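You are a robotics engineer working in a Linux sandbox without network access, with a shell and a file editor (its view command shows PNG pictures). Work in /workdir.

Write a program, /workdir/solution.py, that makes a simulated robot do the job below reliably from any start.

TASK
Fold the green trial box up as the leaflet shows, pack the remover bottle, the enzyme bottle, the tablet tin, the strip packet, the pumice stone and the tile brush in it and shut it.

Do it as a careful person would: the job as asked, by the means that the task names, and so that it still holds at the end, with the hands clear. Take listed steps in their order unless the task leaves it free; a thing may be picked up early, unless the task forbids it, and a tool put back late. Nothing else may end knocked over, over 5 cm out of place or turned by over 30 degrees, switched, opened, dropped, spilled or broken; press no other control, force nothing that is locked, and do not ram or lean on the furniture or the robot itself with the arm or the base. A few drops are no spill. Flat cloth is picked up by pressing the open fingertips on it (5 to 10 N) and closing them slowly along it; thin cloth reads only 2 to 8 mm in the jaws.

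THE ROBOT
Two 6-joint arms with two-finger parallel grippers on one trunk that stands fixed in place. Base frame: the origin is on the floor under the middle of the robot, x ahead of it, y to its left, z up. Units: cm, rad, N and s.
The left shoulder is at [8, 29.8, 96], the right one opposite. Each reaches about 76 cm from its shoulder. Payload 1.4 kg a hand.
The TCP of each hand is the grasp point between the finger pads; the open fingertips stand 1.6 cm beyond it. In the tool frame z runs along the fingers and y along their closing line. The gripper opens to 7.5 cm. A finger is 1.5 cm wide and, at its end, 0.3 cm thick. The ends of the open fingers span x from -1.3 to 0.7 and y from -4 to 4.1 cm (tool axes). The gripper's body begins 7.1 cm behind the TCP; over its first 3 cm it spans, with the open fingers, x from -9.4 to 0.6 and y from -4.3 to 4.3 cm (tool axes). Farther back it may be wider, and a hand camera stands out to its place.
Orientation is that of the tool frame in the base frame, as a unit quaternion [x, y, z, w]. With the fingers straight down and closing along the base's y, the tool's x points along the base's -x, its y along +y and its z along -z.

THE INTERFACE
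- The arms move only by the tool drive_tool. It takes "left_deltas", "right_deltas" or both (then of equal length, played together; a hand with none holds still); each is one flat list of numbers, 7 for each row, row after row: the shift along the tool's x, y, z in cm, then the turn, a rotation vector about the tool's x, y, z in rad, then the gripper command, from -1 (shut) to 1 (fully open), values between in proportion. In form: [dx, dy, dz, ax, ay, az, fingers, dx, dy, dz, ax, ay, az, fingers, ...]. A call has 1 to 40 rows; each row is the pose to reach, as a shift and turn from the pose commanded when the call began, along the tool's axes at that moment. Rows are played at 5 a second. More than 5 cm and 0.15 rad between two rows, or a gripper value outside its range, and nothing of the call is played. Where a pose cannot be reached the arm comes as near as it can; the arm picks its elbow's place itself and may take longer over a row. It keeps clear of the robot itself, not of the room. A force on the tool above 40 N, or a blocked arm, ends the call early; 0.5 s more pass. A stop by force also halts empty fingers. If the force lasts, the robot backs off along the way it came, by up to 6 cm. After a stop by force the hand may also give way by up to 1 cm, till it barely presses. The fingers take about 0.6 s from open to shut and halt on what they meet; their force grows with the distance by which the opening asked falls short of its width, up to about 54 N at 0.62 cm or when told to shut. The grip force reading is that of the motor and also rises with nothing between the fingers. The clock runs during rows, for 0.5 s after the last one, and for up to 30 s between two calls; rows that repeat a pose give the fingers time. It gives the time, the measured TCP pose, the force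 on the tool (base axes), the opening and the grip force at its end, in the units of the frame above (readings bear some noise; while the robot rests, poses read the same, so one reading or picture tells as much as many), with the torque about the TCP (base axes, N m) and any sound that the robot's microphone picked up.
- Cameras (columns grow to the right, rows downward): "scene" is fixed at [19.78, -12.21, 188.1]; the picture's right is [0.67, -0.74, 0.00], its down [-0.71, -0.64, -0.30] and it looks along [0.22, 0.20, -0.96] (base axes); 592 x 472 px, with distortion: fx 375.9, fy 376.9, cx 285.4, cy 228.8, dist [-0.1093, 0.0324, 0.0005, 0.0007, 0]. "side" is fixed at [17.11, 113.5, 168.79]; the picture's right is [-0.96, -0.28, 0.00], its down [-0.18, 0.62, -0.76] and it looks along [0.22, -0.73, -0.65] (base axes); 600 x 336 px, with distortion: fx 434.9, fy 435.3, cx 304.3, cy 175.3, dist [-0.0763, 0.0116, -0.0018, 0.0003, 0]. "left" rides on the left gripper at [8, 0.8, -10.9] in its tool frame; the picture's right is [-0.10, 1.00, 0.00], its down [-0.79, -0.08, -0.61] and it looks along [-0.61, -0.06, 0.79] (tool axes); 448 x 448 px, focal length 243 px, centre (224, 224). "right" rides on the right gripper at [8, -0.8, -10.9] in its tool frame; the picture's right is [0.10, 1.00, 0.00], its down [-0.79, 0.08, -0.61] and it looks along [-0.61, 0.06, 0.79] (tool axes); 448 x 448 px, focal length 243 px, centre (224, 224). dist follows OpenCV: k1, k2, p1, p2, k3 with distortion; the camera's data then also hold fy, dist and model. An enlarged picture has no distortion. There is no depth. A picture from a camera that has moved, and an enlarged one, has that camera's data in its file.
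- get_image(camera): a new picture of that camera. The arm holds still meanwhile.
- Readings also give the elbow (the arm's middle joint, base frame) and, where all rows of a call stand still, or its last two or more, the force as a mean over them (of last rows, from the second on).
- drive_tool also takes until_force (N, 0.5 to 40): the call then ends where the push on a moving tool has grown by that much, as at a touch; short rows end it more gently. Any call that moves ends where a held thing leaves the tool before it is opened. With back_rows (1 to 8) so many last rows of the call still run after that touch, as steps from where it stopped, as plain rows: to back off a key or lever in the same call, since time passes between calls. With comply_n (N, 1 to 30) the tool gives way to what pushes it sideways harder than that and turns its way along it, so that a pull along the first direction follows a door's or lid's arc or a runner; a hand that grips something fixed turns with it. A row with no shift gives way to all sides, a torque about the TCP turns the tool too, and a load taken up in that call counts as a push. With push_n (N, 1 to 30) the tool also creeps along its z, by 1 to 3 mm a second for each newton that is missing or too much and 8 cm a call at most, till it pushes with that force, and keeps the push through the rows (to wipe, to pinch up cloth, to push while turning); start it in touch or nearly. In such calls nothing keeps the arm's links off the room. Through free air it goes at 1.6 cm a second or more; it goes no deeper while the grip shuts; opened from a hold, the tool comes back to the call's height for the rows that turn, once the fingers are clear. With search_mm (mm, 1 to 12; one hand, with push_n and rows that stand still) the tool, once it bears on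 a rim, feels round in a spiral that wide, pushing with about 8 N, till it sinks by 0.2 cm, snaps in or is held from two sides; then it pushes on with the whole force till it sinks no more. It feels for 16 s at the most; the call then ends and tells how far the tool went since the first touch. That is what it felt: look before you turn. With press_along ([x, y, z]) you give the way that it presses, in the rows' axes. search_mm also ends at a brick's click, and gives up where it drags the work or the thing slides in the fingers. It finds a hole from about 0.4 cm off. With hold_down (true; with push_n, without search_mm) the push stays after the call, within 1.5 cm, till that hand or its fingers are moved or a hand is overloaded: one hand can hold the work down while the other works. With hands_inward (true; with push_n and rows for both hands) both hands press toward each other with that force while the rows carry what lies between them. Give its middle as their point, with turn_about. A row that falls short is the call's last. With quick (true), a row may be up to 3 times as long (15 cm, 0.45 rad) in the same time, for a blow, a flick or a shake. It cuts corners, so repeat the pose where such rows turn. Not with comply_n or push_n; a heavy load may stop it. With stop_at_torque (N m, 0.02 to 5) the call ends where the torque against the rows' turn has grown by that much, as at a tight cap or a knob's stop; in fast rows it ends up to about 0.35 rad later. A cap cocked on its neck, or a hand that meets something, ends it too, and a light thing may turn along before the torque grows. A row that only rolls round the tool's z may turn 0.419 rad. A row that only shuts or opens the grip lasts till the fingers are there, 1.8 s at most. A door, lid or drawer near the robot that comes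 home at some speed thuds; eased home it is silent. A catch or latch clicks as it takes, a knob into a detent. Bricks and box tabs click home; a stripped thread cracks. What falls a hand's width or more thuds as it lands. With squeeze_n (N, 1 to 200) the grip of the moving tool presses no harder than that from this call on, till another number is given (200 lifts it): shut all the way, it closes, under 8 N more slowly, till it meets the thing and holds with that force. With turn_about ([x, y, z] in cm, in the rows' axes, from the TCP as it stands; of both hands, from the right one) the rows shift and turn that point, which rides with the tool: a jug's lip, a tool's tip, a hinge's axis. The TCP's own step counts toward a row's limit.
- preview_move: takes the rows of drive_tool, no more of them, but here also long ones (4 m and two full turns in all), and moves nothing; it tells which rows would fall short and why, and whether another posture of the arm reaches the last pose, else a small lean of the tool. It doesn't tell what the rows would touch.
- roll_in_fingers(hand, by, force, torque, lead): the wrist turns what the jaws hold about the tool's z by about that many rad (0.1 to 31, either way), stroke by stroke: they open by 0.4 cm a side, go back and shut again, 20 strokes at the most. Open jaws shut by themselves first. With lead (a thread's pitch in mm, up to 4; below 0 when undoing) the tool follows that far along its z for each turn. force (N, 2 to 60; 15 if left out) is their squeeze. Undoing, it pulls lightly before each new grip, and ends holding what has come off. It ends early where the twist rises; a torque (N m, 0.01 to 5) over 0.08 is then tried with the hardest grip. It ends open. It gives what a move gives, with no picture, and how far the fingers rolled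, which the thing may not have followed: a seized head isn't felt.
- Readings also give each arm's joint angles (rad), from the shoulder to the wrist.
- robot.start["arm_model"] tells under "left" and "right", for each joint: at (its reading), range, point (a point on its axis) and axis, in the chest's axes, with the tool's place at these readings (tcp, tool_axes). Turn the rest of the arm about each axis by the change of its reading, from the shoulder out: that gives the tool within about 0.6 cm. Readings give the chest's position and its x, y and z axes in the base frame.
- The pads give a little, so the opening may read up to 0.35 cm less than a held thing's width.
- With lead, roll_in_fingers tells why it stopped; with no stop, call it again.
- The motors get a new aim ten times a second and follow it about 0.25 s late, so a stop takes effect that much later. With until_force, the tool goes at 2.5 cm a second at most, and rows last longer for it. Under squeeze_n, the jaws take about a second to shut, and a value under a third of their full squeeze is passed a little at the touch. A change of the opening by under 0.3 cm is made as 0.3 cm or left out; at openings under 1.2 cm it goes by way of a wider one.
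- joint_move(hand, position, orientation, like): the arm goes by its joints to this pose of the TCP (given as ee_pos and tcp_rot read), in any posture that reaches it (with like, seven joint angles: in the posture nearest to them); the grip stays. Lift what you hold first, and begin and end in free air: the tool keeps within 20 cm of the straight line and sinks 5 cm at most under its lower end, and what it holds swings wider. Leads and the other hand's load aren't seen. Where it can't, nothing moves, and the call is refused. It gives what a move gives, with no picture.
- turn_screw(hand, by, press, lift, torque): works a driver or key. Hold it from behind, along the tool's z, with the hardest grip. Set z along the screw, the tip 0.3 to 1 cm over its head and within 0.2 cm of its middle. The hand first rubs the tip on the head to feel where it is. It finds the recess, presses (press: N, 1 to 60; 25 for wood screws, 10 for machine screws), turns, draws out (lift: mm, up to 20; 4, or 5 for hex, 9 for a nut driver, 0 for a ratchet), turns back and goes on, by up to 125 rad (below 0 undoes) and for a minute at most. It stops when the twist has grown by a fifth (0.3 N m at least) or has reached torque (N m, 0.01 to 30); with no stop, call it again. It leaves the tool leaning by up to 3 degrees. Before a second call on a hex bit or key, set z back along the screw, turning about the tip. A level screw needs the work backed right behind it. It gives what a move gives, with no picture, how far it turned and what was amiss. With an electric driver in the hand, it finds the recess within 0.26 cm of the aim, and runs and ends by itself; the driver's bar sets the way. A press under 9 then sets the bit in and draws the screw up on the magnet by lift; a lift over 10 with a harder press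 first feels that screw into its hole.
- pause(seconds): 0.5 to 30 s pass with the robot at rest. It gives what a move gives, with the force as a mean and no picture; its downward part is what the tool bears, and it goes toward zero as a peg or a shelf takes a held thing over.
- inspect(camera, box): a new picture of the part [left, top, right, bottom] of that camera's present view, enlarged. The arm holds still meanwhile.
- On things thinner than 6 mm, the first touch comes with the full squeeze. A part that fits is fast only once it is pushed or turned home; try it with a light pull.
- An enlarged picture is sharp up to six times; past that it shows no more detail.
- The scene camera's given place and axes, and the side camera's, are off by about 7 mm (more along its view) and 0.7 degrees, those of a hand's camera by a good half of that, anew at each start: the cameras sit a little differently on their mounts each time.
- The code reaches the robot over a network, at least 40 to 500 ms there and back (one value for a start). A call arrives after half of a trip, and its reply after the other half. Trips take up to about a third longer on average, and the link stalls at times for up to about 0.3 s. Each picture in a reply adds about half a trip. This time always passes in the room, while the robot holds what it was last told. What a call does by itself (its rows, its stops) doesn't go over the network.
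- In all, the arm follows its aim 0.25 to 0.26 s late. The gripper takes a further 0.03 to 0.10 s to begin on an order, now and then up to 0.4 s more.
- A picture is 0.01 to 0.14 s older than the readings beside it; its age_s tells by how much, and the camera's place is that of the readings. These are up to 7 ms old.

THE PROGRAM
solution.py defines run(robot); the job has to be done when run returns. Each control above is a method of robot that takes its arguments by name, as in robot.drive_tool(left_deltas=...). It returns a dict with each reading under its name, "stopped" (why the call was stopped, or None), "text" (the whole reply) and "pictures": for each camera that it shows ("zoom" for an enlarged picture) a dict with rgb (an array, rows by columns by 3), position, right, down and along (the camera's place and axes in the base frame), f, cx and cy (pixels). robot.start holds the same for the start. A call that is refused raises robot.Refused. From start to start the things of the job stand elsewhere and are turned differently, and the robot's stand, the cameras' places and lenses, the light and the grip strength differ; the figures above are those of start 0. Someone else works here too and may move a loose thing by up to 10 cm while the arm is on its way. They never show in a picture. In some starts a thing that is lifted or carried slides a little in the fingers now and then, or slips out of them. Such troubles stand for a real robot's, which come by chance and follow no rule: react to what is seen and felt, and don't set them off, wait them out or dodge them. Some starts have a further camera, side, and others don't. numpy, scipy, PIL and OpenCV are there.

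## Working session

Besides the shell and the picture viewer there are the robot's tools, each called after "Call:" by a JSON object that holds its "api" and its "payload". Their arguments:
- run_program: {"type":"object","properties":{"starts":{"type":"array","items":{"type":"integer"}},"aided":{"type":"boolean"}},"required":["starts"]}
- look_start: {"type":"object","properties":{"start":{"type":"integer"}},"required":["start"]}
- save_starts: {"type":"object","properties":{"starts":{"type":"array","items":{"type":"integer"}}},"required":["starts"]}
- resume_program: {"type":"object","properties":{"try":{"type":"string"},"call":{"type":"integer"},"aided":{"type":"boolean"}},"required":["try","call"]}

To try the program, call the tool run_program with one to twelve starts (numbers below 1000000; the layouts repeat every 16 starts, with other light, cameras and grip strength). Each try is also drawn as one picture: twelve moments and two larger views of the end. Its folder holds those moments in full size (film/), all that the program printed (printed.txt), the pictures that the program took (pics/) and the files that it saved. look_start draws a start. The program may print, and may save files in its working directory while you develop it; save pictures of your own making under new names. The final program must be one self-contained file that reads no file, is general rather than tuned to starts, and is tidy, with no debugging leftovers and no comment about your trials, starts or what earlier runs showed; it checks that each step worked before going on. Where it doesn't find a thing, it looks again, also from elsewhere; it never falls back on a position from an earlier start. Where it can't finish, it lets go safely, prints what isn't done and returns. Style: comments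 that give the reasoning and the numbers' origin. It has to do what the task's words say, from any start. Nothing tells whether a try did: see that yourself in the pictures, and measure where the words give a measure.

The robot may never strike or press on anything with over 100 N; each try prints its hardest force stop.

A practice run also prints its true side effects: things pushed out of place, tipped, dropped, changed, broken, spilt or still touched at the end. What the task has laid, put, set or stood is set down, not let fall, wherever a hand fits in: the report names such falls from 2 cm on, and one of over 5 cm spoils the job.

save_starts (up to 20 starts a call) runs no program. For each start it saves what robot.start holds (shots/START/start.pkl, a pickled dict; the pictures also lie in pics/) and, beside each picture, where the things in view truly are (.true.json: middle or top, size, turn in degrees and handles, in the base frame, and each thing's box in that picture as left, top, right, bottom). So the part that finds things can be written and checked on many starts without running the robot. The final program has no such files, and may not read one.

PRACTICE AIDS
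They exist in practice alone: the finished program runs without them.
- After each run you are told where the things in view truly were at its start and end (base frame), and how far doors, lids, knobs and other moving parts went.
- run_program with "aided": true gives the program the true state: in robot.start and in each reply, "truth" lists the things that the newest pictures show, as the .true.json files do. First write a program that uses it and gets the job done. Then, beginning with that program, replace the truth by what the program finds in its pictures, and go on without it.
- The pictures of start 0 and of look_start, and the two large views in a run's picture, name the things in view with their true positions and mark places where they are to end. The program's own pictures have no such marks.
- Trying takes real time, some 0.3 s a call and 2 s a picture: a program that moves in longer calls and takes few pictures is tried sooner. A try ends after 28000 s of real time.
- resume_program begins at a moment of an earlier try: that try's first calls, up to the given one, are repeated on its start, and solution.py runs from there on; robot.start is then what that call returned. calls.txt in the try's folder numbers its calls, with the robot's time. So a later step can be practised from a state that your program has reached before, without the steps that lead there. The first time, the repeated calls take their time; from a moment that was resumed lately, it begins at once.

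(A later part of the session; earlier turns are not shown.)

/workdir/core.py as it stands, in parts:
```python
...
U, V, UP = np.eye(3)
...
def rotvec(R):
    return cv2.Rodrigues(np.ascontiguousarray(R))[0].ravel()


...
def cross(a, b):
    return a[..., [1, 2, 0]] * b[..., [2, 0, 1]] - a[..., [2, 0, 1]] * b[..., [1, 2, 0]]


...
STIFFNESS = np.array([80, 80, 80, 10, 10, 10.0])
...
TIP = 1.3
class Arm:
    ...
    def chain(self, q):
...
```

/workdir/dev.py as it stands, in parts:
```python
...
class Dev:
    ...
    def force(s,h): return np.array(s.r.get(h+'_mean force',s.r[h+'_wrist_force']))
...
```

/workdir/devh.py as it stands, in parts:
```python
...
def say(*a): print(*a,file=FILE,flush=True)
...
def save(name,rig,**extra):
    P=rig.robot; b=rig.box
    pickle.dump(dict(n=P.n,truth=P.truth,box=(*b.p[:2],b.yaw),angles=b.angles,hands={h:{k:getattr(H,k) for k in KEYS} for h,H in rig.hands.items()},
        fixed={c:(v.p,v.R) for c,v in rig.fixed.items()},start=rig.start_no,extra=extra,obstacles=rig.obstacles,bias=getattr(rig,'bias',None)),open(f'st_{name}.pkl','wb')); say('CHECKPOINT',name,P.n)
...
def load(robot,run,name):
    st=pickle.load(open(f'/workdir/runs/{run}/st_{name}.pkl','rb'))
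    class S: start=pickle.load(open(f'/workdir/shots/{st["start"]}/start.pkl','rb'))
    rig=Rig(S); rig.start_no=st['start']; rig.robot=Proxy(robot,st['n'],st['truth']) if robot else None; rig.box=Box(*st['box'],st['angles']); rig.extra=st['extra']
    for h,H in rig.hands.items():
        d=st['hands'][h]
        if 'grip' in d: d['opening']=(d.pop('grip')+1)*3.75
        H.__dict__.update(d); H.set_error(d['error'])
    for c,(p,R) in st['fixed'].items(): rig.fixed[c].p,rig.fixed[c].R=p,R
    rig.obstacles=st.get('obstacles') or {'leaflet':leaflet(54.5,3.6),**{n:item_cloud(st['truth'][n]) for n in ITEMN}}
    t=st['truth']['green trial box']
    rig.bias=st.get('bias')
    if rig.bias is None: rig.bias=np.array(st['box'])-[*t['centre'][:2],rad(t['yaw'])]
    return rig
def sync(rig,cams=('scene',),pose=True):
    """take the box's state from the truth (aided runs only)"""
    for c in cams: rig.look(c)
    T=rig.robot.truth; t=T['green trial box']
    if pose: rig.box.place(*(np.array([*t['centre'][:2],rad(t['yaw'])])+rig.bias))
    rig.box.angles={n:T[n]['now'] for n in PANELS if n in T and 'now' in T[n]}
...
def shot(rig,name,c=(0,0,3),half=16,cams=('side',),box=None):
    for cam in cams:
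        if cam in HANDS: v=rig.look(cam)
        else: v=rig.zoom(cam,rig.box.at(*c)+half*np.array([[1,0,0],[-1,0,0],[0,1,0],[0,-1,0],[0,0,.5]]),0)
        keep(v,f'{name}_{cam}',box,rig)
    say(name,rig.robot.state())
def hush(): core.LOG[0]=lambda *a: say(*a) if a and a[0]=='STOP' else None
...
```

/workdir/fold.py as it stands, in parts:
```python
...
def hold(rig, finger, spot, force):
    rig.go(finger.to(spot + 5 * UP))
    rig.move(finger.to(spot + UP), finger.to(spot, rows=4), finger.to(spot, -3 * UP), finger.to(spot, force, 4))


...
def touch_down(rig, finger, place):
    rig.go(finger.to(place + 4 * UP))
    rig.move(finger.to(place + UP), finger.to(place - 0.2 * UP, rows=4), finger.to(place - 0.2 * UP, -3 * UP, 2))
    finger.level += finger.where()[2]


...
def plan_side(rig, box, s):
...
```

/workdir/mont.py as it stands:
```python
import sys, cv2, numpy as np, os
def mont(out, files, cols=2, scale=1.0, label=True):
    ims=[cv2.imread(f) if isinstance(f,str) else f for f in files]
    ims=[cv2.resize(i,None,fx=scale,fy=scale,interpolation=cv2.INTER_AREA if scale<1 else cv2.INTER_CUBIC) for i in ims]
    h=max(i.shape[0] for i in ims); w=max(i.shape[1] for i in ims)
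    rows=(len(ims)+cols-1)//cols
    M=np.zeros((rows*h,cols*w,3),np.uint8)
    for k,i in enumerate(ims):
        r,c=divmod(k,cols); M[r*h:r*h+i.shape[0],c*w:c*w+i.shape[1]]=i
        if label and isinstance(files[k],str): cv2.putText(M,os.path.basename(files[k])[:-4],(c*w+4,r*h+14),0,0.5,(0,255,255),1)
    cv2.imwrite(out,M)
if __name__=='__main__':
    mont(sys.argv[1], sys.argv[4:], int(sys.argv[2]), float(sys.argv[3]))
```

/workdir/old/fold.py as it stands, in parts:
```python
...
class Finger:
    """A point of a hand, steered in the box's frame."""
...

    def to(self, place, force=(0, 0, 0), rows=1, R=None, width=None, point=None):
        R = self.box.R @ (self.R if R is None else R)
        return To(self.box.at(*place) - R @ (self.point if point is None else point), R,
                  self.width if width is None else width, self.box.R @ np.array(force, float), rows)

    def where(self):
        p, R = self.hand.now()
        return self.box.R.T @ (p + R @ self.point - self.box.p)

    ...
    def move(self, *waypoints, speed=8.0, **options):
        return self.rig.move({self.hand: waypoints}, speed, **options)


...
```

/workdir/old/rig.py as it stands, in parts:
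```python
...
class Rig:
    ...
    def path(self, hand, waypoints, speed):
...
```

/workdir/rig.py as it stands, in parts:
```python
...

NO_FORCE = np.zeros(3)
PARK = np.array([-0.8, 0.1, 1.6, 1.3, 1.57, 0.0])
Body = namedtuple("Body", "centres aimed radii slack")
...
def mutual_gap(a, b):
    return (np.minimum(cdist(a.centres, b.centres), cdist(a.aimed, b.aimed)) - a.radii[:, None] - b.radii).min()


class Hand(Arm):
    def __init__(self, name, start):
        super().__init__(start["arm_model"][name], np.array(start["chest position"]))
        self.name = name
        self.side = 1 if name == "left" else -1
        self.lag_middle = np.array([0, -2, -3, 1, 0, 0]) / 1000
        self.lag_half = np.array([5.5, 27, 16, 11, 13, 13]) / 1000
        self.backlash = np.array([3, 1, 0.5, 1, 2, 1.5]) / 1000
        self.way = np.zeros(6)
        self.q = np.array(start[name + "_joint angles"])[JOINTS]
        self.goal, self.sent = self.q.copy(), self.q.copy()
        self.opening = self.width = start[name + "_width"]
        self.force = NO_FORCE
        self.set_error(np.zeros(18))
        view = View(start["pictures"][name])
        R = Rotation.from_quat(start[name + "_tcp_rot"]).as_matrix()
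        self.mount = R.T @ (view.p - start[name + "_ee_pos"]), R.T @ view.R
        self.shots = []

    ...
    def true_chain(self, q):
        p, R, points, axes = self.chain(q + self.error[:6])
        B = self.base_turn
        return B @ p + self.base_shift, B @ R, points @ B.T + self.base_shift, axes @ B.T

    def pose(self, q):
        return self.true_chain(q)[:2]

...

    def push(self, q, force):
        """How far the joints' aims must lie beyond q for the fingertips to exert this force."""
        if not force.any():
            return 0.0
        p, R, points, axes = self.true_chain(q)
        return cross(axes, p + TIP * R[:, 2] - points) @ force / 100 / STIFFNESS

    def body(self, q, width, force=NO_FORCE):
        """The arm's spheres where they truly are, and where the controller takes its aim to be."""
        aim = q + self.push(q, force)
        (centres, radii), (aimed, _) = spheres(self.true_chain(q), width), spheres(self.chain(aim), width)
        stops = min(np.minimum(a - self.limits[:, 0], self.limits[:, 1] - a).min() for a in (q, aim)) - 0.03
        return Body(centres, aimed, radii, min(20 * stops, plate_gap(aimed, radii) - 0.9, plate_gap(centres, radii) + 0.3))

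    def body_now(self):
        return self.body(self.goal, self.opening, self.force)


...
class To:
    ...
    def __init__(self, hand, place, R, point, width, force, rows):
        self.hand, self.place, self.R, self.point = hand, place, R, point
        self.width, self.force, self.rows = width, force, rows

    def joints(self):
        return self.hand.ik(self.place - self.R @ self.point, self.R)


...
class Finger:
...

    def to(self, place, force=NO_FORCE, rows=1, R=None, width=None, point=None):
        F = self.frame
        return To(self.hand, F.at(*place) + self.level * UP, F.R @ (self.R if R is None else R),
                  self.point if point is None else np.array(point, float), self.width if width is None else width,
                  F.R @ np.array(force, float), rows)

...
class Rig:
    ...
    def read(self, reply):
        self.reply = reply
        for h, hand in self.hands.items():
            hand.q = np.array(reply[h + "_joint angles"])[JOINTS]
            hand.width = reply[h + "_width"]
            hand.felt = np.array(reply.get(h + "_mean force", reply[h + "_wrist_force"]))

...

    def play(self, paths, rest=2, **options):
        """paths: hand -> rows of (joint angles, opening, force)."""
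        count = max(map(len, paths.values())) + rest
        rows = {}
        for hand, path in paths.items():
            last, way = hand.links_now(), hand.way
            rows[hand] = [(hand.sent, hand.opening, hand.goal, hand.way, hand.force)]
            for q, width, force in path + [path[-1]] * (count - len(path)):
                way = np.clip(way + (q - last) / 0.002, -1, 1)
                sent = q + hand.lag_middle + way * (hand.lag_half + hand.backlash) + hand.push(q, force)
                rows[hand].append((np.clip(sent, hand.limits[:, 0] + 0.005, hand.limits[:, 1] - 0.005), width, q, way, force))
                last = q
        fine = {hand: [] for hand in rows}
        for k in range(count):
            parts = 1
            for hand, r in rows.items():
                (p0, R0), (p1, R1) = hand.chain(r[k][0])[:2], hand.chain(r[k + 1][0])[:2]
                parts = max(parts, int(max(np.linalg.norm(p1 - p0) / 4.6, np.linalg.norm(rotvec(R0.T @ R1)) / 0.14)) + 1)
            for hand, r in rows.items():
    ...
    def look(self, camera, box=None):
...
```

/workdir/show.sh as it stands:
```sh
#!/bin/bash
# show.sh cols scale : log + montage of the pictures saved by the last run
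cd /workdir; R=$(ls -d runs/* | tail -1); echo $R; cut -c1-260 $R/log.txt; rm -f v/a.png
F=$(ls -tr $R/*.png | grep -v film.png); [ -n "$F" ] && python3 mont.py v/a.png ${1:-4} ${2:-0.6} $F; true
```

View /workdir/runs/026_start10/film.png

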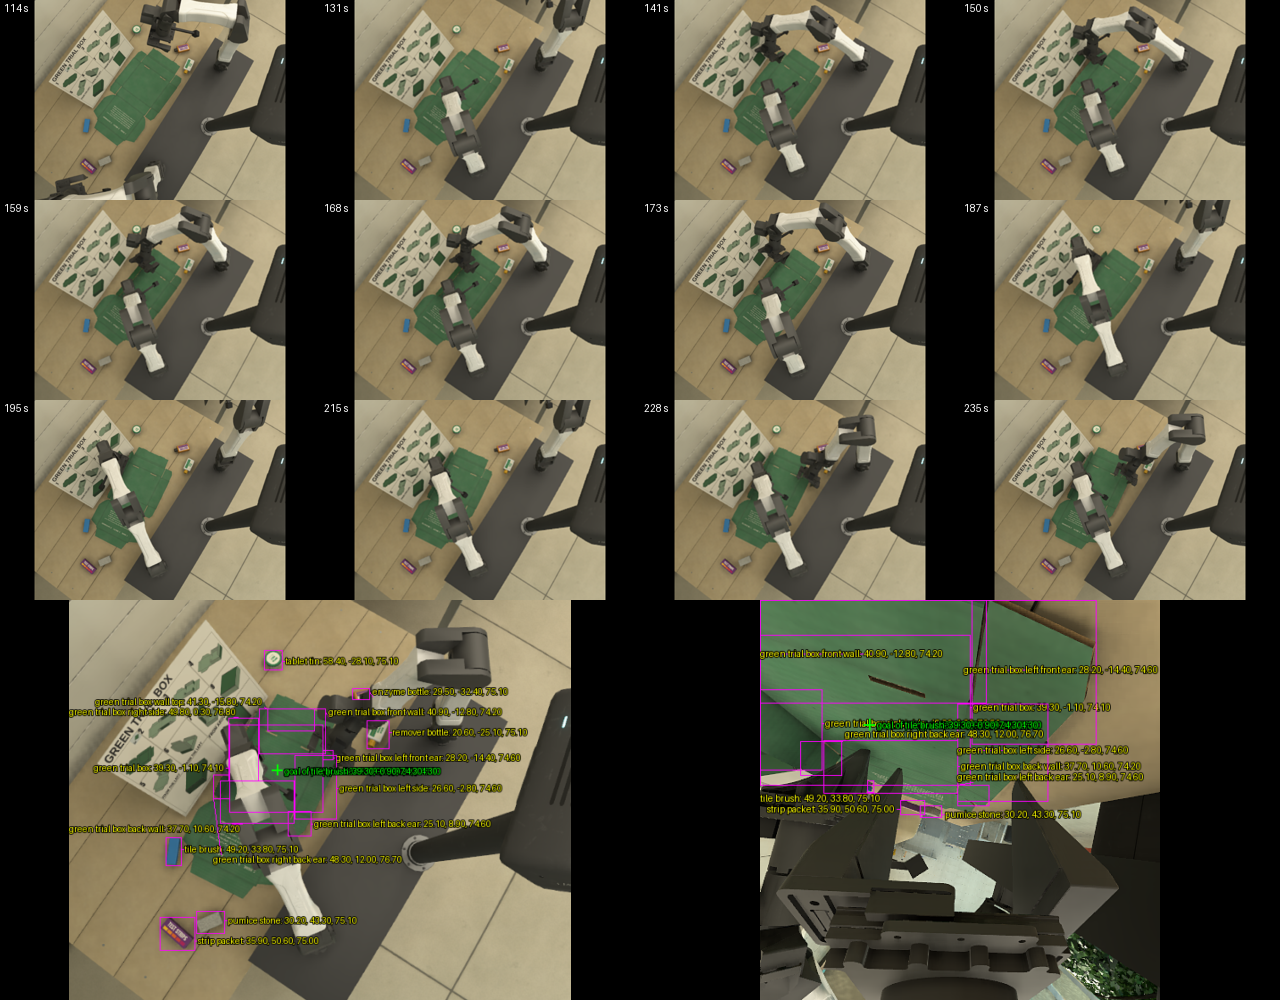

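```bash
cd /workdir && cat >> devh.py <<'E'
def off(H):
    (p,R),(p2,R2)=H.chain(H.q)[:2],H.chain(H.sent)[:2]
    return f"off {np.linalg.norm(p2-p):.1f} rot {np.linalg.norm(rotvec(R.T@R2)):.2f} dq {H.sent-H.q} F {H.felt.round(1)}"
def ang(rig,*names,cam='right'):
    rig.look(cam); T=rig.robot.truth
    return [T[n]['now'] if n in T and T[n]['seen']==rig.robot.n else None for n in names]
E
cat > solution.py <<'E'
import sys; sys.path.insert(0,'/workdir')
from devh import *
from fold import *
@guard
def run(robot):
    rig=load(robot,'026_start10','moved'); s=-1; out=s*U
    _, worker, holder = plan_side(rig, rig.box, s)
    finger,hinge=worker.result; H=finger.hand; edge=hinge+5.15*out
    hold(rig,*holder.result); say('holder',off(H.other))
    touch_down(rig,finger,edge+out)
    q=finger.to(edge).joints(); C=np.array([ (lambda d:(H.pose(q+d)[0]+H.pose(q+d)[1]@finger.point)-(H.pose(q)[0]+H.pose(q)[1]@finger.point))(H.push(q,rig.box.R@e*.01))@rig.box.R*100 for e in np.eye(3)]); say(C,np.linalg.inv(C))
    save('down',rig,finger=(finger.R,finger.level))
    P=10
    rig.move(finger.to(edge, -3 * UP, 5), finger.to(edge, -P * out - 3 * UP, 3), finger.to(edge, -P * out, 2)); say(finger.where()-edge,off(H))
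    for z,f in ((1,1),(2,2),(2.8,2),(2.8,3),(2.8,3)):
        rig.move(finger.to(edge+z*UP,-P*out+f*UP,4)); say(z,f,finger.where()-edge,off(H),ang(rig,'near'))
    for P in (11,12,13,14,15,16):
        rig.move(finger.to(finger.where(),-P*out,2)); say(P,finger.where()-edge,off(H),ang(rig,'near'))
E
```

```text
(no output)
```

Call:
{"api": "resume_program", "payload": {"try": "026_start10", "call": 76, "aided": true}}

```text
start 10: the program ran to its end; ended at 231 s after 6 calls; force stops 0; side effects: trial box is still touched; picture: runs/027_start10/film.png
truly, at the start (base frame, cm): green trial box middle [35.3, -3.2, 74.1], turned -3.0 degrees; remover bottle middle [20.6, -25.1, 75.1], turned 98.0 degrees; green trial box inside top [35.3, -3.0, 74.3], turned -3.0 degrees; enzyme bottle middle [29.5, -32.4, 75.1], turned 48.0 degrees; tablet tin middle [58.4, -28.1, 75.1], turned 80.0 degrees; strip packet middle [35.9, 50.6, 75.0], turned 174.0 degrees; pumice stone middle [30.2, 43.3, 75.1], turned 57.0 degrees; tile brush middle [49.2, 33.8, 75.1], turned 117.0 degrees; green trial box front wall middle [34.6, -15.0, 74.1], turned to -0.0 degrees (shut 90.0, open 0.0); green trial box wall top middle [34.4, -18.0, 74.1], turned to -0.0 degrees (shut 90.0, open 0.0); green trial box left front ear middle [21.8, -14.1, 74.1], turned to -0.0 degrees (shut 90.0, open 0.0); green trial box inner wall middle [34.3, -20.9, 74.1], turned to -0.0 degrees (shut 90.0, open 0.0); green trial box left side middle [22.5, -2.4, 74.1], turned to 0.0 degrees (shut 90.0, open 0.0); green trial box right front ear middle [47.4, -15.6, 74.1], turned to -0.0 degrees (shut 90.0, open 0.0); green trial box right side middle [48.1, -3.9, 74.1], turned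 to 0.0 degrees (shut 90.0, open 0.0); green trial box back wall middle [36.0, 8.6, 74.1], turned to -0.0 degrees (shut 90.0, open 0.0)
truly, at the end (base frame, cm): green trial box middle [39.2, -1.1, 74.1], turned 7.0 degrees; remover bottle middle [20.6, -25.1, 75.1], turned 98.0 degrees; green trial box inside top [39.2, -0.9, 74.3], turned 7.0 degrees; enzyme bottle middle [29.5, -32.4, 75.1], turned 48.0 degrees; tablet tin middle [58.4, -28.1, 75.1], turned 80.0 degrees; strip packet middle [35.9, 50.6, 75.0], turned 174.0 degrees; pumice stone middle [30.2, 43.3, 75.1], turned 57.0 degrees; tile brush middle [49.2, 33.8, 75.1], turned 117.0 degrees; green trial box left front ear middle [28.1, -14.4, 74.2], turned to 0.1 degrees (shut 90.0, open 0.0); green trial box back wall middle [37.7, 10.6, 74.2], turned to 0.1 degrees (shut 90.0, open 0.0); green trial box left side middle [26.5, -2.8, 74.2], turned to 0.4 degrees (shut 90.0, open 0.0); green trial box right back ear middle [48.3, 11.9, 76.7], turned to -1.1 degrees (shut 90.0, open 0.0); green trial box right side middle [49.7, 0.3, 76.8], turned to 80.1 degrees (shut 90.0, open 0.0); green trial box front wall middle [40.8, -12.8, 74.2], turned to 0.1 degrees (shut 90.0, open 0.0); green trial box wall top middle [41.1, -15.8, 74.2], turned to 0.0 degrees (shut 90.0, open 0.0); green trial box left back ear middle [25.0, 8.9, 74.2], turned to 0.2 degrees (shut 90.0, open 0.0)
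truly, parts that move: green trial box front wall turns from 90 (shut) to 0 (open) degrees: -0 at the start, -0 to 0.1 on the way, 0.1 at the end; green trial box wall top turns from 90 (shut) to 0 (open) degrees: -0 at the start, -0 to -0 on the way, 0 at the end; green trial box left front ear turns from 90 (shut) to 0 (open) degrees: -0 at the start, -0 to 0.1 on the way, 0.1 at the end; green trial box inner wall turns from 90 (shut) to 0 (open) degrees: -0 at the start, -0 to -0 on the way, 0 at the end; green trial box left side turns from 90 (shut) to 0 (open) degrees: 0 at the start, 0 to 0.4 on the way, 0.4 at the end; green trial box right front ear turns from 90 (shut) to 0 (open) degrees: -0 at the start, -2.7 to -0 on the way, -1.1 at the end; green trial box right side turns from 90 (shut) to 0 (open) degrees: 0 at the start, 0 to 135.8 on the way, 80.1 at the end; green trial box back wall turns from 90 (shut) to 0 (open) degrees: -0 at the start, -0.3 to 0.2 on the way, 0.1 at the end
```

```bash
cd /workdir && ./show.sh 3 0.6
```

```text
runs/027_start10
   travel left [0.62 0.69 1.57 0.68 1.69 0.7 ] vias 0 short 0.0
holder off 12.3 rot 0.37 dq [ 0.03  0.15  0.1   0.12 -0.05  0.01] F [ 6.2  0.6 27. ]
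   travel right [ 0.58  0.05  2.7  -0.17  1.01 -1.05] vias 0 short 0.0
[[0.87 0.13 0.21]
 [0.12 0.4  0.22]
 [0.35 0.26 0.24]] [[  2.44   1.58  -3.68]
 [  3.32   8.55 -11.06]
 [ -7.28 -11.71  21.81]]
CHECKPOINT down 80
[-0.77 -0.33  0.03] off 9.4 rot 0.35 dq [-0.01  0.01 -0.07 -0.24  0.11 -0.07] F [-10.5  -7.6  13. ]
STOP stopped in row 6 (right hand): the arm was blocked (hand on something outside); the commanded pose is now the measured one [] [(np.float64(5.1), np.float64(4.1))]
EXC ['run:16', 'move:247', 'play:225'] Trouble('stopped in row 6 (right hand): the arm was blocked (hand on something outside); the commanded pose is now the measured one')
```

```bash
cd /workdir && grep -l "blocked" runs/*/log.txt; cat > solution.py <<'E'
import sys; sys.path.insert(0,'/workdir')
from devh import *
from fold import *
@guard
def run(robot):
    rig=load(robot,'027_start10','down'); L=rig.left; H=rig.right
    def raw(h,rows,tag):
        r=rig.robot.drive_tool(**{h.name+'_deltas':[float(x) for row in rows for x in (*row,h.opening/3.75-1)]}); rig.read(r); say(tag,'t',r['t'],r['stopped'] and r['stopped'][:50],off(h))
        if r['stopped']: h.sent=h.q.copy(); h.goal=h.q.copy(); h.force=NO_FORCE
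        return r['stopped']
    f=Finger(L,rig.box,rig.box.R.T@L.pose(L.goal)[1]); spot=np.array([2.,6,0])
    for N in (25,20,15,10):
        def t(tag,*w,**k):
            try: rig.move(*w,**k); say(N,tag,'ok',off(L)); return True
            except Trouble: say(N,tag,'STOPPED'); return False
        t('press',f.to(spot,-N*UP,4))
        if raw(L,[[0]*6]*3,'rest3') or raw(L,[[0]*6]*20,'rest20'): continue
        t('side',f.to(spot+V,-N*UP,4)) and t('side2',f.to(spot-V,-N*UP,4)) and t('up',f.to(spot+0.5*UP,-N*UP,4)) and t('slow',f.to(spot,-N*UP-2*UP,30))
E
```

```text
runs/021_start10/log.txt
runs/026_start10/log.txt
runs/027_start10/log.txt
```

Call:
{"api": "resume_program", "payload": {"try": "027_start10", "call": 80}}

```text
start 10: the program ran to its end; ended at 306 s after 28 calls; force stops 0; side effects: trial box is still touched; picture: runs/028_start10/film.png
truly, at the start (base frame, cm): green trial box middle [35.3, -3.2, 74.1], turned -3.0 degrees; remover bottle middle [20.6, -25.1, 75.1], turned 98.0 degrees; green trial box inside top [35.3, -3.0, 74.3], turned -3.0 degrees; enzyme bottle middle [29.5, -32.4, 75.1], turned 48.0 degrees; tablet tin middle [58.4, -28.1, 75.1], turned 80.0 degrees; strip packet middle [35.9, 50.6, 75.0], turned 174.0 degrees; pumice stone middle [30.2, 43.3, 75.1], turned 57.0 degrees; tile brush middle [49.2, 33.8, 75.1], turned 117.0 degrees; green trial box front wall middle [34.6, -15.0, 74.1], turned to -0.0 degrees (shut 90.0, open 0.0); green trial box wall top middle [34.4, -18.0, 74.1], turned to -0.0 degrees (shut 90.0, open 0.0); green trial box left front ear middle [21.8, -14.1, 74.1], turned to -0.0 degrees (shut 90.0, open 0.0); green trial box inner wall middle [34.3, -20.9, 74.1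], turned to -0.0 degrees (shut 90.0, open 0.0); green trial box left side middle [22.5, -2.4, 74.1], turned to 0.0 degrees (shut 90.0, open 0.0); green trial box right front ear middle [47.4, -15.6, 74.1], turned to -0.0 degrees (shut 90.0, open 0.0); green trial box right side middle [48.1, -3.9, 74.1], turned to 0.0 degrees (shut 90.0, open 0.0); green trial box back wall middle [36.0, 8.6, 74.1], turned to -0.0 degrees (shut 90.0, open 0.0)
truly, at the end (base frame, cm): green trial box middle [39.2, -1.1, 74.1], turned 7.0 degrees; remover bottle middle [20.6, -25.1, 75.1], turned 98.0 degrees; green trial box inside top [39.2, -1.0, 74.3], turned 7.0 degrees; enzyme bottle middle [29.5, -32.4, 75.1], turned 48.0 degrees; tablet tin middle [58.4, -28.1, 75.1], turned 80.0 degrees; strip packet middle [35.9, 50.6, 75.0], turned 174.0 degrees; pumice stone middle [30.2, 43.3, 75.1], turned 57.0 degrees; tile brush middle [49.2, 33.8, 75.1], turned 117.0 degrees; green trial box left front ear middle [28.0, -14.4, 74.2], turned to 0.1 degrees (shut 90.0, open 0.0); green trial box back wall middle [37.7, 10.6, 74.1], turned to 0.1 degrees (shut 90.0, open 0.0); green trial box left side middle [26.5, -2.8, 74.2], turned to 0.2 degrees (shut 90.0, open 0.0); green trial box right back ear middle [48.3, 11.9, 76.7], turned to -1.0 degrees (shut 90.0, open 0.0); green trial box right side middle [49.7, 0.2, 76.8], turned to 80.1 degrees (shut 90.0, open 0.0); green trial box front wall middle [40.7, -12.9, 74.2], turned to 0.1 degrees (shut 90.0, open 0.0); green trial box wall top middle [41.1, -15.8, 74.2], turned to 0.0 degrees (shut 90.0, open 0.0); green trial box left back ear middle [25.0, 8.9, 74.2], turned to 0.2 degrees (shut 90.0, open 0.0)
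truly, parts that move: green trial box front wall turns from 90 (shut) to 0 (open) degrees: -0 at the start, -0 to 0.1 on the way, 0.1 at the end; green trial box wall top turns from 90 (shut) to 0 (open) degrees: -0 at the start, -0 to -0 on the way, 0 at the end; green trial box left front ear turns from 90 (shut) to 0 (open) degrees: -0 at the start, -0 to 0.1 on the way, 0.1 at the end; green trial box inner wall turns from 90 (shut) to 0 (open) degrees: -0 at the start, -0 to -0 on the way, 0 at the end; green trial box left side turns from 90 (shut) to 0 (open) degrees: 0 at the start, 0 to 0.2 on the way, 0.2 at the end; green trial box right front ear turns from 90 (shut) to 0 (open) degrees: -0 at the start, -1.1 to -0 on the way, -1.1 at the end; green trial box right side turns from 90 (shut) to 0 (open) degrees: 0 at the start, 0 to 80.2 on the way, 80.1 at the end; green trial box back wall turns from 90 (shut) to 0 (open) degrees: -0 at the start, -0.1 to 0.1 on the way, 0.1 at the end
```

```bash
cd /workdir && ./show.sh 3 0.6
```

```text
runs/028_start10
25 press ok off 8.4 rot 0.19 dq [ 0.01  0.14  0.06 -0.    0.03  0.02] F [-0.2  1.2 26.2]
rest3 t 229.3 None off 8.4 rot 0.19 dq [ 0.01  0.14  0.06 -0.    0.03  0.02] F [-0.1  1.2 26. ]
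rest20 t 233.9 None off 8.4 rot 0.19 dq [ 0.01  0.14  0.06 -0.    0.02  0.02] F [-0.4  1.3 26.1]
25 side ok off 7.3 rot 0.19 dq [-0.02  0.09  0.07  0.02  0.02 -0.02] F [ 0.9 -2.1 20. ]
25 side2 ok off 8.2 rot 0.17 dq [ 0.02  0.14  0.06 -0.03  0.    0.03] F [-0.4  2.2 27.5]
25 up ok off 6.7 rot 0.17 dq [-0.    0.09  0.06  0.02 -0.01 -0.01] F [ 1.3 -0.8 19.4]
25 slow ok off 9.4 rot 0.21 dq [-0.    0.15  0.08 -0.01 -0.   -0.01] F [ 0.7 -0.3 29.2]
20 press ok off 4.3 rot 0.09 dq [ 0.    0.07  0.04 -0.02 -0.01  0.02] F [-0.3  0.7 16.5]
rest3 t 249.1 None off 4.3 rot 0.09 dq [ 0.    0.07  0.04 -0.02 -0.01  0.02] F [-0.1  0.5 15.4]
rest20 t 253.7 None off 4.3 rot 0.09 dq [ 0.    0.07  0.04 -0.02 -0.01  0.01] F [ 0.3  0.8 14.6]
20 side ok off 5.9 rot 0.15 dq [-0.01  0.07  0.06  0.02  0.01 -0.02] F [ 1.4 -1.7 16.7]
20 side2 ok off 6.7 rot 0.13 dq [ 0.01  0.12  0.05 -0.03 -0.    0.03] F [-0.7  2.2 22.7]
20 up ok off 5.2 rot 0.13 dq [-0.01  0.07  0.05  0.01 -0.02 -0.01] F [ 1.9 -0.8 15.1]
20 slow ok off 8.0 rot 0.18 dq [-0.    0.13  0.06 -0.01 -0.   -0.01] F [ 0.2  0.1 25.4]
15 press ok off 2.7 rot 0.05 dq [ 0.01  0.05  0.02 -0.02  0.01  0.02] F [-0.1  1.3 13. ]
rest3 t 269.0 None off 2.7 rot 0.05 dq [ 0.01  0.05  0.02 -0.02  0.01  0.02] F [-0.1  1.  12. ]
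rest20 t 273.6 None off 2.7 rot 0.05 dq [ 0.01  0.05  0.02 -0.02  0.01  0.02] F [ 0.4  0.6 10.8]
15 side ok off 4.4 rot 0.11 dq [-0.01  0.05  0.05  0.01  0.01 -0.02] F [ 1.3 -1.6 13. ]
15 side2 ok off 5.1 rot 0.10 dq [ 0.02  0.1   0.02 -0.02  0.    0.03] F [-1.2  2.3 17.5]
15 up ok off 3.6 rot 0.09 dq [-0.01  0.04  0.04  0.   -0.02 -0.01] F [ 1.7 -1.2 11.1]
15 slow ok off 6.6 rot 0.15 dq [-0.    0.11  0.05 -0.01 -0.01 -0.01] F [ 0.3 -0.  21.3]
10 press ok off 2.3 rot 0.04 dq [ 0.    0.04  0.02 -0.02 -0.01  0.02] F [-0.7  1.5 11.8]
rest3 t 288.8 None off 2.3 rot 0.04 dq [ 0.    0.04  0.02 -0.02 -0.01  0.02] F [-0.6  1.1 10.2]
rest20 t 293.4 None off 2.3 rot 0.04 dq [ 0.    0.04  0.02 -0.02 -0.01  0.02] F [-1.   1.4  9.1]
10 side ok off 2.8 rot 0.07 dq [-0.01  0.03  0.03  0.01 -0.   -0.02] F [ 1.1 -1.8  8.4]
10 side2 ok off 3.6 rot 0.05 dq [ 0.02  0.07  0.01 -0.03 -0.    0.03] F [-1.5  2.8 13. ]
10 up ok off 2.0 rot 0.05 dq [-0.    0.01  0.04 -0.01 -0.02 -0.01] F [ 2.  -1.5  8.1]
10 slow ok off 5.1 rot 0.11 dq [ 0.    0.09  0.04 -0.02 -0.01 -0.01] F [-0.8  0.6 15.7]
```

```bash
cd /workdir && python3 - <<'E'
s=open('rig.py').read()
s=s.replace('''    def play(self, paths, rest=2, **options):''','''    def play(self, paths, rest=2, dither=0, period=1, **options):''')
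s=s.replace('''            for q, width, force in path + [path[-1]] * (count - len(path)):
                way = np.clip(way + (q - last) / 0.002, -1, 1)
                sent = q + hand.lag_middle + way * (hand.lag_half + hand.backlash) + hand.push(q, force)
''','''            for k, (q, width, force) in enumerate(path + [path[-1]] * (count - len(path))):
                way = np.clip(way + (q - last) / 0.002, -1, 1)
                shake = dither * (-1) ** (k // period) * (k < count - 1) * np.array([1, 1, -1, 1, 1, 1])
                sent = q + hand.lag_middle + (shake if dither else way) * hand.lag_half + way * hand.backlash + hand.push(q, force)
''')
open('rig.py','w').write(s)
E
cat > solution.py <<'E'
import sys; sys.path.insert(0,'/workdir')
from devh import *
from fold import *
@guard
def run(robot):
    rig=load(robot,'027_start10','down'); L=rig.left; H=rig.right; hush()
    f=Finger(L,rig.box,rig.box.R.T@L.pose(L.goal)[1]); spot=np.array([2.,6,0])
    for N,X in ((25,2),(25,3),(25,4),(25,5),(25,6),(25,8)):
        try:
            rig.move(f.to(spot,-N*UP-X*U,4)); say(N,X,off(L)); rig.move(f.to(spot,-N*UP-X*U,10)); say(' ok')
        except Trouble: say(N,X,'STOPPED'); break
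    rig.move(f.to(spot+6*UP))
    g=Finger(H,rig.box,rig.box.R.T@H.pose(H.goal)[1],7.5); e=np.array([-15.,-7,5]); rig.move(g.to(g.where()+5*UP),g.to(e))
    for A,per in ((1e-6,1),(0.9,1),(1.3,1),(1.8,1),(0.9,2),(1.1,2)):
        out=[]
        for F,p in ((f,spot+6*UP),(g,e)):
            for d in (2,-2):
                rig.move(F.to(p+d*np.array([1,.5,1]))); rig.move(F.to(p,rows=2),F.to(p,rows=8),dither=A,period=per,rest=1); out.append(((F.hand.q-F.hand.goal)*1000).round().astype(int).tolist())
        say(A,per,*out)
E
```

```text
(no output)
```

Call:
{"api": "resume_program", "payload": {"try": "027_start10", "call": 80}}

```text
start 10: the program ran to its end; ended at 358 s after 62 calls; force stops 0; side effects: none; picture: runs/029_start10/film.png
truly, at the start (base frame, cm): green trial box middle [35.3, -3.2, 74.1], turned -3.0 degrees; remover bottle middle [20.6, -25.1, 75.1], turned 98.0 degrees; green trial box inside top [35.3, -3.0, 74.3], turned -3.0 degrees; enzyme bottle middle [29.5, -32.4, 75.1], turned 48.0 degrees; tablet tin middle [58.4, -28.1, 75.1], turned 80.0 degrees; strip packet middle [35.9, 50.6, 75.0], turned 174.0 degrees; pumice stone middle [30.2, 43.3, 75.1], turned 57.0 degrees; tile brush middle [49.2, 33.8, 75.1], turned 117.0 degrees; green trial box front wall middle [34.6, -15.0, 74.1], turned to -0.0 degrees (shut 90.0, open 0.0); green trial box wall top middle [34.4, -18.0, 74.1], turned to -0.0 degrees (shut 90.0, open 0.0); green trial box left front ear middle [21.8, -14.1, 74.1], turned to -0.0 degrees (shut 90.0, open 0.0); green trial box inner wall middle [34.3, -20.9, 74.1], turned to -0.0 degrees (shut 90.0, open 0.0); green trial box left side middle [22.5, -2.4, 74.1], turned to 0.0 degrees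 (shut 90.0, open 0.0); green trial box right front ear middle [47.4, -15.6, 74.1], turned to -0.0 degrees (shut 90.0, open 0.0); green trial box right side middle [48.1, -3.9, 74.1], turned to 0.0 degrees (shut 90.0, open 0.0); green trial box back wall middle [36.0, 8.6, 74.1], turned to -0.0 degrees (shut 90.0, open 0.0)
truly, at the end (base frame, cm): green trial box middle [39.2, -1.1, 74.1], turned 7.0 degrees; remover bottle middle [20.6, -25.1, 75.1], turned 98.0 degrees; green trial box inside top [39.1, -0.9, 74.3], turned 7.0 degrees; enzyme bottle middle [29.5, -32.4, 75.1], turned 48.0 degrees; tablet tin middle [58.4, -28.1, 75.1], turned 80.0 degrees; strip packet middle [35.9, 50.6, 75.0], turned 174.0 degrees; pumice stone middle [30.2, 43.3, 75.1], turned 57.0 degrees; tile brush middle [49.2, 33.8, 75.1], turned 117.0 degrees; green trial box left front ear middle [28.0, -14.4, 74.2], turned to 0.1 degrees (shut 90.0, open 0.0); green trial box back wall middle [37.6, 10.6, 74.2], turned to 0.1 degrees (shut 90.0, open 0.0); green trial box left side middle [26.5, -2.8, 74.2], turned to 0.2 degrees (shut 90.0, open 0.0); green trial box right side middle [49.7, 0.2, 76.8], turned to 80.1 degrees (shut 90.0, open 0.0); green trial box right back ear middle [48.2, 11.9, 76.8], turned to -1.1 degrees (shut 90.0, open 0.0); green trial box front wall middle [40.7, -12.8, 74.2], turned to 0.1 degrees (shut 90.0, open 0.0); green trial box wall top middle [41.1, -15.8, 74.2], turned to 0.0 degrees (shut 90.0, open 0.0); green trial box inner wall middle [41.4, -18.7, 74.2], turned to 0.0 degrees (shut 90.0, open 0.0)
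truly, parts that move: green trial box front wall turns from 90 (shut) to 0 (open) degrees: -0 at the start, -0 to 0.1 on the way, 0.1 at the end; green trial box wall top turns from 90 (shut) to 0 (open) degrees: -0 at the start, -0 to -0 on the way, 0 at the end; green trial box left front ear turns from 90 (shut) to 0 (open) degrees: -0 at the start, -0 to 0.1 on the way, 0.1 at the end; green trial box inner wall turns from 90 (shut) to 0 (open) degrees: -0 at the start, -0 to -0 on the way, 0 at the end; green trial box left side turns from 90 (shut) to 0 (open) degrees: 0 at the start, 0 to 0.2 on the way, 0.2 at the end; green trial box right front ear turns from 90 (shut) to 0 (open) degrees: -0 at the start, -1.1 to -0 on the way, -1.1 at the end; green trial box right side turns from 90 (shut) to 0 (open) degrees: 0 at the start, 0 to 80.2 on the way, 80.1 at the end; green trial box back wall turns from 90 (shut) to 0 (open) degrees: -0 at the start, -0.1 to 0.1 on the way, 0.1 at the end
```

```bash
cd /workdir && ./show.sh 3 0.6; grep -B2 blocked runs/021_start10/log.txt | cut -c1-250
```

```text
runs/029_start10
25 2 off 9.1 rot 0.23 dq [0.02 0.14 0.07 0.03 0.   0.02] F [ 1.4  1.3 26.3]
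 ok
25 3 off 7.5 rot 0.20 dq [ 0.02  0.1   0.05  0.04 -0.02  0.01] F [ 1.4  1.4 19.2]
 ok
25 4 off 7.8 rot 0.22 dq [ 0.    0.1   0.06  0.06 -0.02  0.01] F [ 2.1  0.1 18. ]
 ok
25 5 off 8.3 rot 0.25 dq [ 0.01  0.1   0.06  0.08 -0.03  0.01] F [ 2.6  0.1 18.8]
 ok
25 6 off 8.8 rot 0.27 dq [ 0.01  0.11  0.07  0.1  -0.05  0.01] F [ 3.7  0.1 19.1]
 ok
25 8 off 9.7 rot 0.32 dq [ 0.02  0.11  0.07  0.13 -0.07  0.  ] F [ 6.1 -0.4 18.8]
 ok
1e-06 1 [-1, 1, -19, 17, -5, -13] [-2, 8, 20, -14, 8, 8] [1, 15, -19, 16, 3, -1] [-3, 12, 9, -10, -5, -1]
0.9 1 [-1, 6, -7, 5, -6, -7] [-2, 6, 6, -11, 4, 5] [1, 3, -10, 9, 5, 4] [-1, 3, 7, -5, -4, -8]
1.3 1 [-2, 6, -7, 7, -5, -7] [-1, 10, 2, -5, 6, 5] [1, 3, -7, 3, 5, -3] [1, -1, 4, -7, -2, -3]
1.8 1 [1, 4, 2, 3, -3, -4] [-4, 4, -1, 0, 1, -2] [2, -8, -2, 3, 2, 4] [-1, -4, 5, -9, 2, -3]
0.9 2 [1, 3, -12, 12, -3, -2] [-6, 13, -3, -5, 4, 1] [4, 8, -3, 3, 3, 8] [1, 10, 0, -7, 0, 4]
1.1 2 [1, 3, 0, 7, 1, 1] [-1, 10, -8, 2, 2, 0] [2, 13, 2, -4, 5, 3] [1, 10, 4, -2, 0, -3]
[-4.38 -0.21 -0.82]
STOP stopped in row 9 (left hand): the force on the tool passed its limit at 40 N (the readings are from after the stop); the commanded pose is now the measured one ["left hand out of reach, approached as far as the arm can: row 8 (row 8: the arm wou
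STOP stopped in row 6 (left hand): the arm was blocked (hand on something outside); the commanded pose is now the measured one []
--
fit [29.8  -1.35 74.  ] 12.892371336602821 44 [77] TRUE  box [30.9, -2.5, 74.1] -10.0 tilt 0
CHECKPOINT far 77
STOP stopped in row 5 (left hand): the arm was blocked (arm near the robot's body); the commanded pose is now the measured one []
```

```bash
cd /workdir && python3 - <<'E'
s=open('rig.py').read()
s=s.replace('''    def push(self, q, force):
        """How far the joints' aims must lie beyond q for the fingertips to exert this force."""
        if not force.any():
            return 0.0
        p, R, points, axes = self.true_chain(q)
        return cross(axes, p + TIP * R[:, 2] - points) @ force / 100 / STIFFNESS
''','''    def push(self, q, load):
        """How far the joints' aims must lie beyond q for the tool to exert this force (N) and moment about the TCP (N cm)."""
        if not load.any():
            return 0.0
        p, _, points, axes = self.true_chain(q)
        return (cross(axes, p - points) @ load[:3] + axes @ load[3:]) / 100 / STIFFNESS
''')
s=s.replace("NO_FORCE = np.zeros(3)","NO_FORCE = np.zeros(6)")
s=s.replace("self.width, self.force, self.rows = width, force, rows","self.width, self.force, self.rows = width, np.r_[force, cross(R @ point, force)], rows")
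s=s.replace("def to(self, place, force=NO_FORCE,","def to(self, place, force=(0, 0, 0),")
s=s.replace("return Body(centres, aimed, radii, min(20 * stops,","trail = np.linalg.norm(self.chain(aim)[0] - self.chain(q)[0]) if force.any() else 0.0\n        return Body(centres, aimed, radii, min(20 * stops, 10 - trail,")
open('rig.py','w').write(s)
s=open('devh.py').read()
s=s.replace("H.__dict__.update(d);","d['force']=np.r_[d['force'],np.zeros(6-len(d['force']))]; H.__dict__.update(d);")
open('devh.py','w').write(s)
E
cat > solution.py <<'E'
import sys; sys.path.insert(0,'/workdir')
from devh import *
from fold import *
@guard
def run(robot):
    rig=load(robot,'027_start10','down'); s=-1; out=s*U; H=rig.right
    finger=Finger(H,rig.box,rig.extra['finger'][0],7.5); finger.level=rig.extra['finger'][1]; edge=15.3*out-7*V
    say('level',finger.level,finger.where()-edge,off(H))
    rig.move(finger.to(edge+out,-3*UP,8),dither=1.5); say('dithered',finger.where()-edge,off(H))
    P=8
    rig.move(finger.to(edge, -3 * UP, 5),dither=1.5); say(finger.where()-edge,off(H))
    rig.move(finger.to(edge, -P * out - 3 * UP, 4),finger.to(edge, -P * out-UP, 4),dither=1.5); say(finger.where()-edge,off(H)); shot(rig,'push',edge,8,cams=('right','side'))
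    for z,f in ((.5,1),(1,2),(2,2),(2.8,2),(2.8,3)):
        rig.move(finger.to(edge+z*UP,-P*out+f*UP,4)); say(z,f,finger.where()-edge,off(H),ang(rig,'near'))
    shot(rig,'up',edge,8,cams=('right','side'))
E
```

```text
(no output)
```

Call:
{"api": "resume_program", "payload": {"try": "027_start10", "call": 80, "aided": true}}

```text
start 10: the program ran to its end; ended at 226 s after 0 calls; force stops 0; side effects: trial box is still touched; picture: runs/030_start10/film.png
truly, at the start (base frame, cm): green trial box middle [35.3, -3.2, 74.1], turned -3.0 degrees; remover bottle middle [20.6, -25.1, 75.1], turned 98.0 degrees; green trial box inside top [35.3, -3.0, 74.3], turned -3.0 degrees; enzyme bottle middle [29.5, -32.4, 75.1], turned 48.0 degrees; tablet tin middle [58.4, -28.1, 75.1], turned 80.0 degrees; strip packet middle [35.9, 50.6, 75.0], turned 174.0 degrees; pumice stone middle [30.2, 43.3, 75.1], turned 57.0 degrees; tile brush middle [49.2, 33.8, 75.1], turned 117.0 degrees; green trial box front wall middle [34.6, -15.0, 74.1], turned to -0.0 degrees (shut 90.0, open 0.0); green trial box wall top middle [34.4, -18.0, 74.1], turned to -0.0 degrees (shut 90.0, open 0.0); green trial box left front ear middle [21.8, -14.1, 74.1], turned to -0.0 degrees (shut 90.0, open 0.0); green trial box inner wall middle [34.3, -20.9, 74.1], turned to -0.0 degrees (shut 90.0, open 0.0); green trial box left side middle [22.5, -2.4, 74.1], turned to 0.0 degrees (shut 90.0, open 0.0); green trial box right front ear middle [47.4, -15.6, 74.1], turned to -0.0 degrees (shut 90.0, open 0.0); green trial box right side middle [48.1, -3.9, 74.1], turned to 0.0 degrees (shut 90.0, open 0.0); green trial box back wall middle [36.0, 8.6, 74.1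], turned to -0.0 degrees (shut 90.0, open 0.0)
truly, at the end (base frame, cm): green trial box middle [39.2, -1.1, 74.1], turned 7.0 degrees; remover bottle middle [20.6, -25.1, 75.1], turned 98.0 degrees; green trial box inside top [39.2, -0.9, 74.3], turned 7.0 degrees; enzyme bottle middle [29.5, -32.4, 75.1], turned 48.0 degrees; tablet tin middle [58.4, -28.1, 75.1], turned 80.0 degrees; strip packet middle [35.9, 50.6, 75.0], turned 174.0 degrees; pumice stone middle [30.2, 43.3, 75.1], turned 57.0 degrees; tile brush middle [49.2, 33.8, 75.1], turned 117.0 degrees; green trial box left front ear middle [28.0, -14.4, 74.2], turned to 0.1 degrees (shut 90.0, open 0.0); green trial box back wall middle [37.7, 10.6, 74.1], turned to 0.1 degrees (shut 90.0, open 0.0); green trial box left side middle [26.5, -2.8, 74.2], turned to 0.2 degrees (shut 90.0, open 0.0); green trial box right back ear middle [48.3, 11.9, 76.7], turned to -1.1 degrees (shut 90.0, open 0.0); green trial box right side middle [49.7, 0.2, 76.8], turned to 80.1 degrees (shut 90.0, open 0.0); green trial box front wall middle [40.7, -12.8, 74.2], turned to 0.1 degrees (shut 90.0, open 0.0); green trial box wall top middle [41.1, -15.8, 74.2], turned to 0.0 degrees (shut 90.0, open 0.0); green trial box left back ear middle [25.0, 8.9, 74.2], turned to 0.1 degrees (shut 90.0, open 0.0)
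truly, parts that move: green trial box front wall turns from 90 (shut) to 0 (open) degrees: -0 at the start, -0 to 0.1 on the way, 0.1 at the end; green trial box wall top turns from 90 (shut) to 0 (open) degrees: -0 at the start, -0 to -0 on the way, 0 at the end; green trial box left front ear turns from 90 (shut) to 0 (open) degrees: -0 at the start, -0 to 0.1 on the way, 0.1 at the end; green trial box inner wall turns from 90 (shut) to 0 (open) degrees: -0 at the start, -0 to -0 on the way, 0 at the end; green trial box left side turns from 90 (shut) to 0 (open) degrees: 0 at the start, 0 to 0.2 on the way, 0.2 at the end; green trial box right front ear turns from 90 (shut) to 0 (open) degrees: -0 at the start, -1.1 to -0 on the way, -1.1 at the end; green trial box right side turns from 90 (shut) to 0 (open) degrees: 0 at the start, 0 to 80.2 on the way, 80.1 at the end; green trial box back wall turns from 90 (shut) to 0 (open) degrees: -0 at the start, -0.1 to 0.1 on the way, 0.1 at the end
```

```bash
cd /workdir && ./show.sh 4 0.7
```

```text
runs/030_start10
EXC ['run:8', 'off:88'] AttributeError("'Hand' object has no attribute 'felt'")
```

```bash
cd /workdir && sed -i 's/        self.force = NO_FORCE$/        self.force, self.felt = NO_FORCE, np.zeros(3)/' rig.py && cat > dry.py <<'E'
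"""dry run of solution.py against a robot that is always where it is told to be"""
import os,sys,pickle,time; os.makedirs('/tmp/dry',exist_ok=True); os.chdir('/tmp/dry'); sys.path.insert(0,'/workdir')
import devh, rig, solution
S=pickle.load(open(f'/workdir/shots/{sys.argv[1] if len(sys.argv)>1 else 10}/start.pkl','rb'))
class Fake:
    start=S; Refused=Exception
    def reply(s,**k): return {**{a:b for a,b in S.items() if a not in('arm_model','pictures')},'pictures':{}}
    drive_tool=pause=joint_move=reply
    def get_image(s,camera,**k): return {'pictures':{camera:S['pictures'][camera]}}
    inspect=get_image
rig.Rig.read=lambda s,r: setattr(s,'reply',r)
play=rig.Rig.play
def p(s,*a,**k):
    play(s,*a,**k)
    for h in s.hands.values():
        h.q=h.goal+h.way*h.backlash; h.width=h.opening; b=h.body_now(); g=rig.mutual_gap(b,h.other.body_now())
        if b.slack<0 or g<1: devh.say('DRY tight',h.name,round(b.slack,1),round(g,1))
rig.Rig.play=p
devh.sync.__code__=(lambda rig,cams=0,pose=0:None).__code__
t=time.time(); solution.run(Fake()); print(''.join(l for l in open('log.txt') if len(sys.argv)>2 or l.startswith(('EXC','DRY','PLAN')))[:3000],'dry %.0f s'%(time.time()-t))
E
python3 dry.py
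```

```text
DRY tight left -2.1 7.2
DRY tight left -2.1 7.2
DRY tight left -2.1 5.5
DRY tight left -2.1 5.2
DRY tight left -2.1 5.2
DRY tight left -2.1 5.3
DRY tight left -2.1 5.5
DRY tight left -2.1 5.5
 dry 0 s
```

Call:
{"api": "resume_program", "payload": {"try": "027_start10", "call": 80, "aided": true}}

```text
start 10: the program ran to its end; ended at 236 s after 6 calls; force stops 0; side effects: trial box is still touched; trial box left side is still touched; picture: runs/031_start10/film.png
truly, at the start (base frame, cm): green trial box middle [35.3, -3.2, 74.1], turned -3.0 degrees; remover bottle middle [20.6, -25.1, 75.1], turned 98.0 degrees; green trial box inside top [35.3, -3.0, 74.3], turned -3.0 degrees; enzyme bottle middle [29.5, -32.4, 75.1], turned 48.0 degrees; tablet tin middle [58.4, -28.1, 75.1], turned 80.0 degrees; strip packet middle [35.9, 50.6, 75.0], turned 174.0 degrees; pumice stone middle [30.2, 43.3, 75.1], turned 57.0 degrees; tile brush middle [49.2, 33.8, 75.1], turned 117.0 degrees; green trial box front wall middle [34.6, -15.0, 74.1], turned to -0.0 degrees (shut 90.0, open 0.0); green trial box wall top middle [34.4, -18.0, 74.1], turned to -0.0 degrees (shut 90.0, open 0.0); green trial box left front ear middle [21.8, -14.1, 74.1], turned to -0.0 degrees (shut 90.0, open 0.0); green trial box inner wall middle [34.3, -20.9, 74.1], turned to -0.0 degrees (shut 90.0, open 0.0); green trial box left side middle [22.5, -2.4, 74.1], turned to 0.0 degrees (shut 90.0, open 0.0); green trial box right front ear middle [47.4, -15.6, 74.1], turned to -0.0 degrees (shut 90.0, open 0.0); green trial box right side middle [48.1, -3.9, 74.1], turned to 0.0 degrees (shut 90.0, open 0.0); green trial box back wall middle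 [36.0, 8.6, 74.1], turned to -0.0 degrees (shut 90.0, open 0.0)
truly, at the end (base frame, cm): green trial box middle [39.2, -1.1, 74.1], turned 7.0 degrees; remover bottle middle [20.6, -25.1, 75.1], turned 98.0 degrees; green trial box inside top [39.2, -0.9, 74.3], turned 7.0 degrees; enzyme bottle middle [29.5, -32.4, 75.1], turned 48.0 degrees; tablet tin middle [58.4, -28.1, 75.1], turned 80.0 degrees; strip packet middle [35.9, 50.6, 75.0], turned 174.0 degrees; pumice stone middle [30.2, 43.3, 75.1], turned 57.0 degrees; tile brush middle [49.2, 33.8, 75.1], turned 117.0 degrees; green trial box left front ear middle [28.0, -14.4, 74.3], turned to 0.1 degrees (shut 90.0, open 0.0); green trial box back wall middle [37.7, 10.6, 74.2], turned to 0.1 degrees (shut 90.0, open 0.0); green trial box left side middle [26.5, -2.8, 74.3], turned to 3.3 degrees (shut 90.0, open 0.0); green trial box right back ear middle [48.2, 11.9, 76.7], turned to -1.1 degrees (shut 90.0, open 0.0); green trial box right side middle [49.7, 0.3, 76.8], turned to 80.1 degrees (shut 90.0, open 0.0); green trial box front wall middle [40.7, -12.8, 74.2], turned to 0.2 degrees (shut 90.0, open 0.0); green trial box wall top middle [41.1, -15.8, 74.2], turned to 0.0 degrees (shut 90.0, open 0.0); green trial box left back ear middle [25.0, 8.9, 74.3], turned to 0.2 degrees (shut 90.0, open 0.0)
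truly, parts that move: green trial box front wall turns from 90 (shut) to 0 (open) degrees: -0 at the start, -0 to 0.2 on the way, 0.2 at the end; green trial box wall top turns from 90 (shut) to 0 (open) degrees: -0 at the start, -0 to -0 on the way, 0 at the end; green trial box left front ear turns from 90 (shut) to 0 (open) degrees: -0 at the start, -0 to 0.1 on the way, 0.1 at the end; green trial box inner wall turns from 90 (shut) to 0 (open) degrees: -0 at the start, -0 to -0 on the way, 0 at the end; green trial box left side turns from 90 (shut) to 0 (open) degrees: 0 at the start, 0 to 3.3 on the way, 3.3 at the end; green trial box right front ear turns from 90 (shut) to 0 (open) degrees: -0 at the start, -1.1 to -0 on the way, -1.1 at the end; green trial box right side turns from 90 (shut) to 0 (open) degrees: 0 at the start, 0 to 80.2 on the way, 80.1 at the end; green trial box back wall turns from 90 (shut) to 0 (open) degrees: -0 at the start, -0.1 to 0.1 on the way, 0.1 at the end
```

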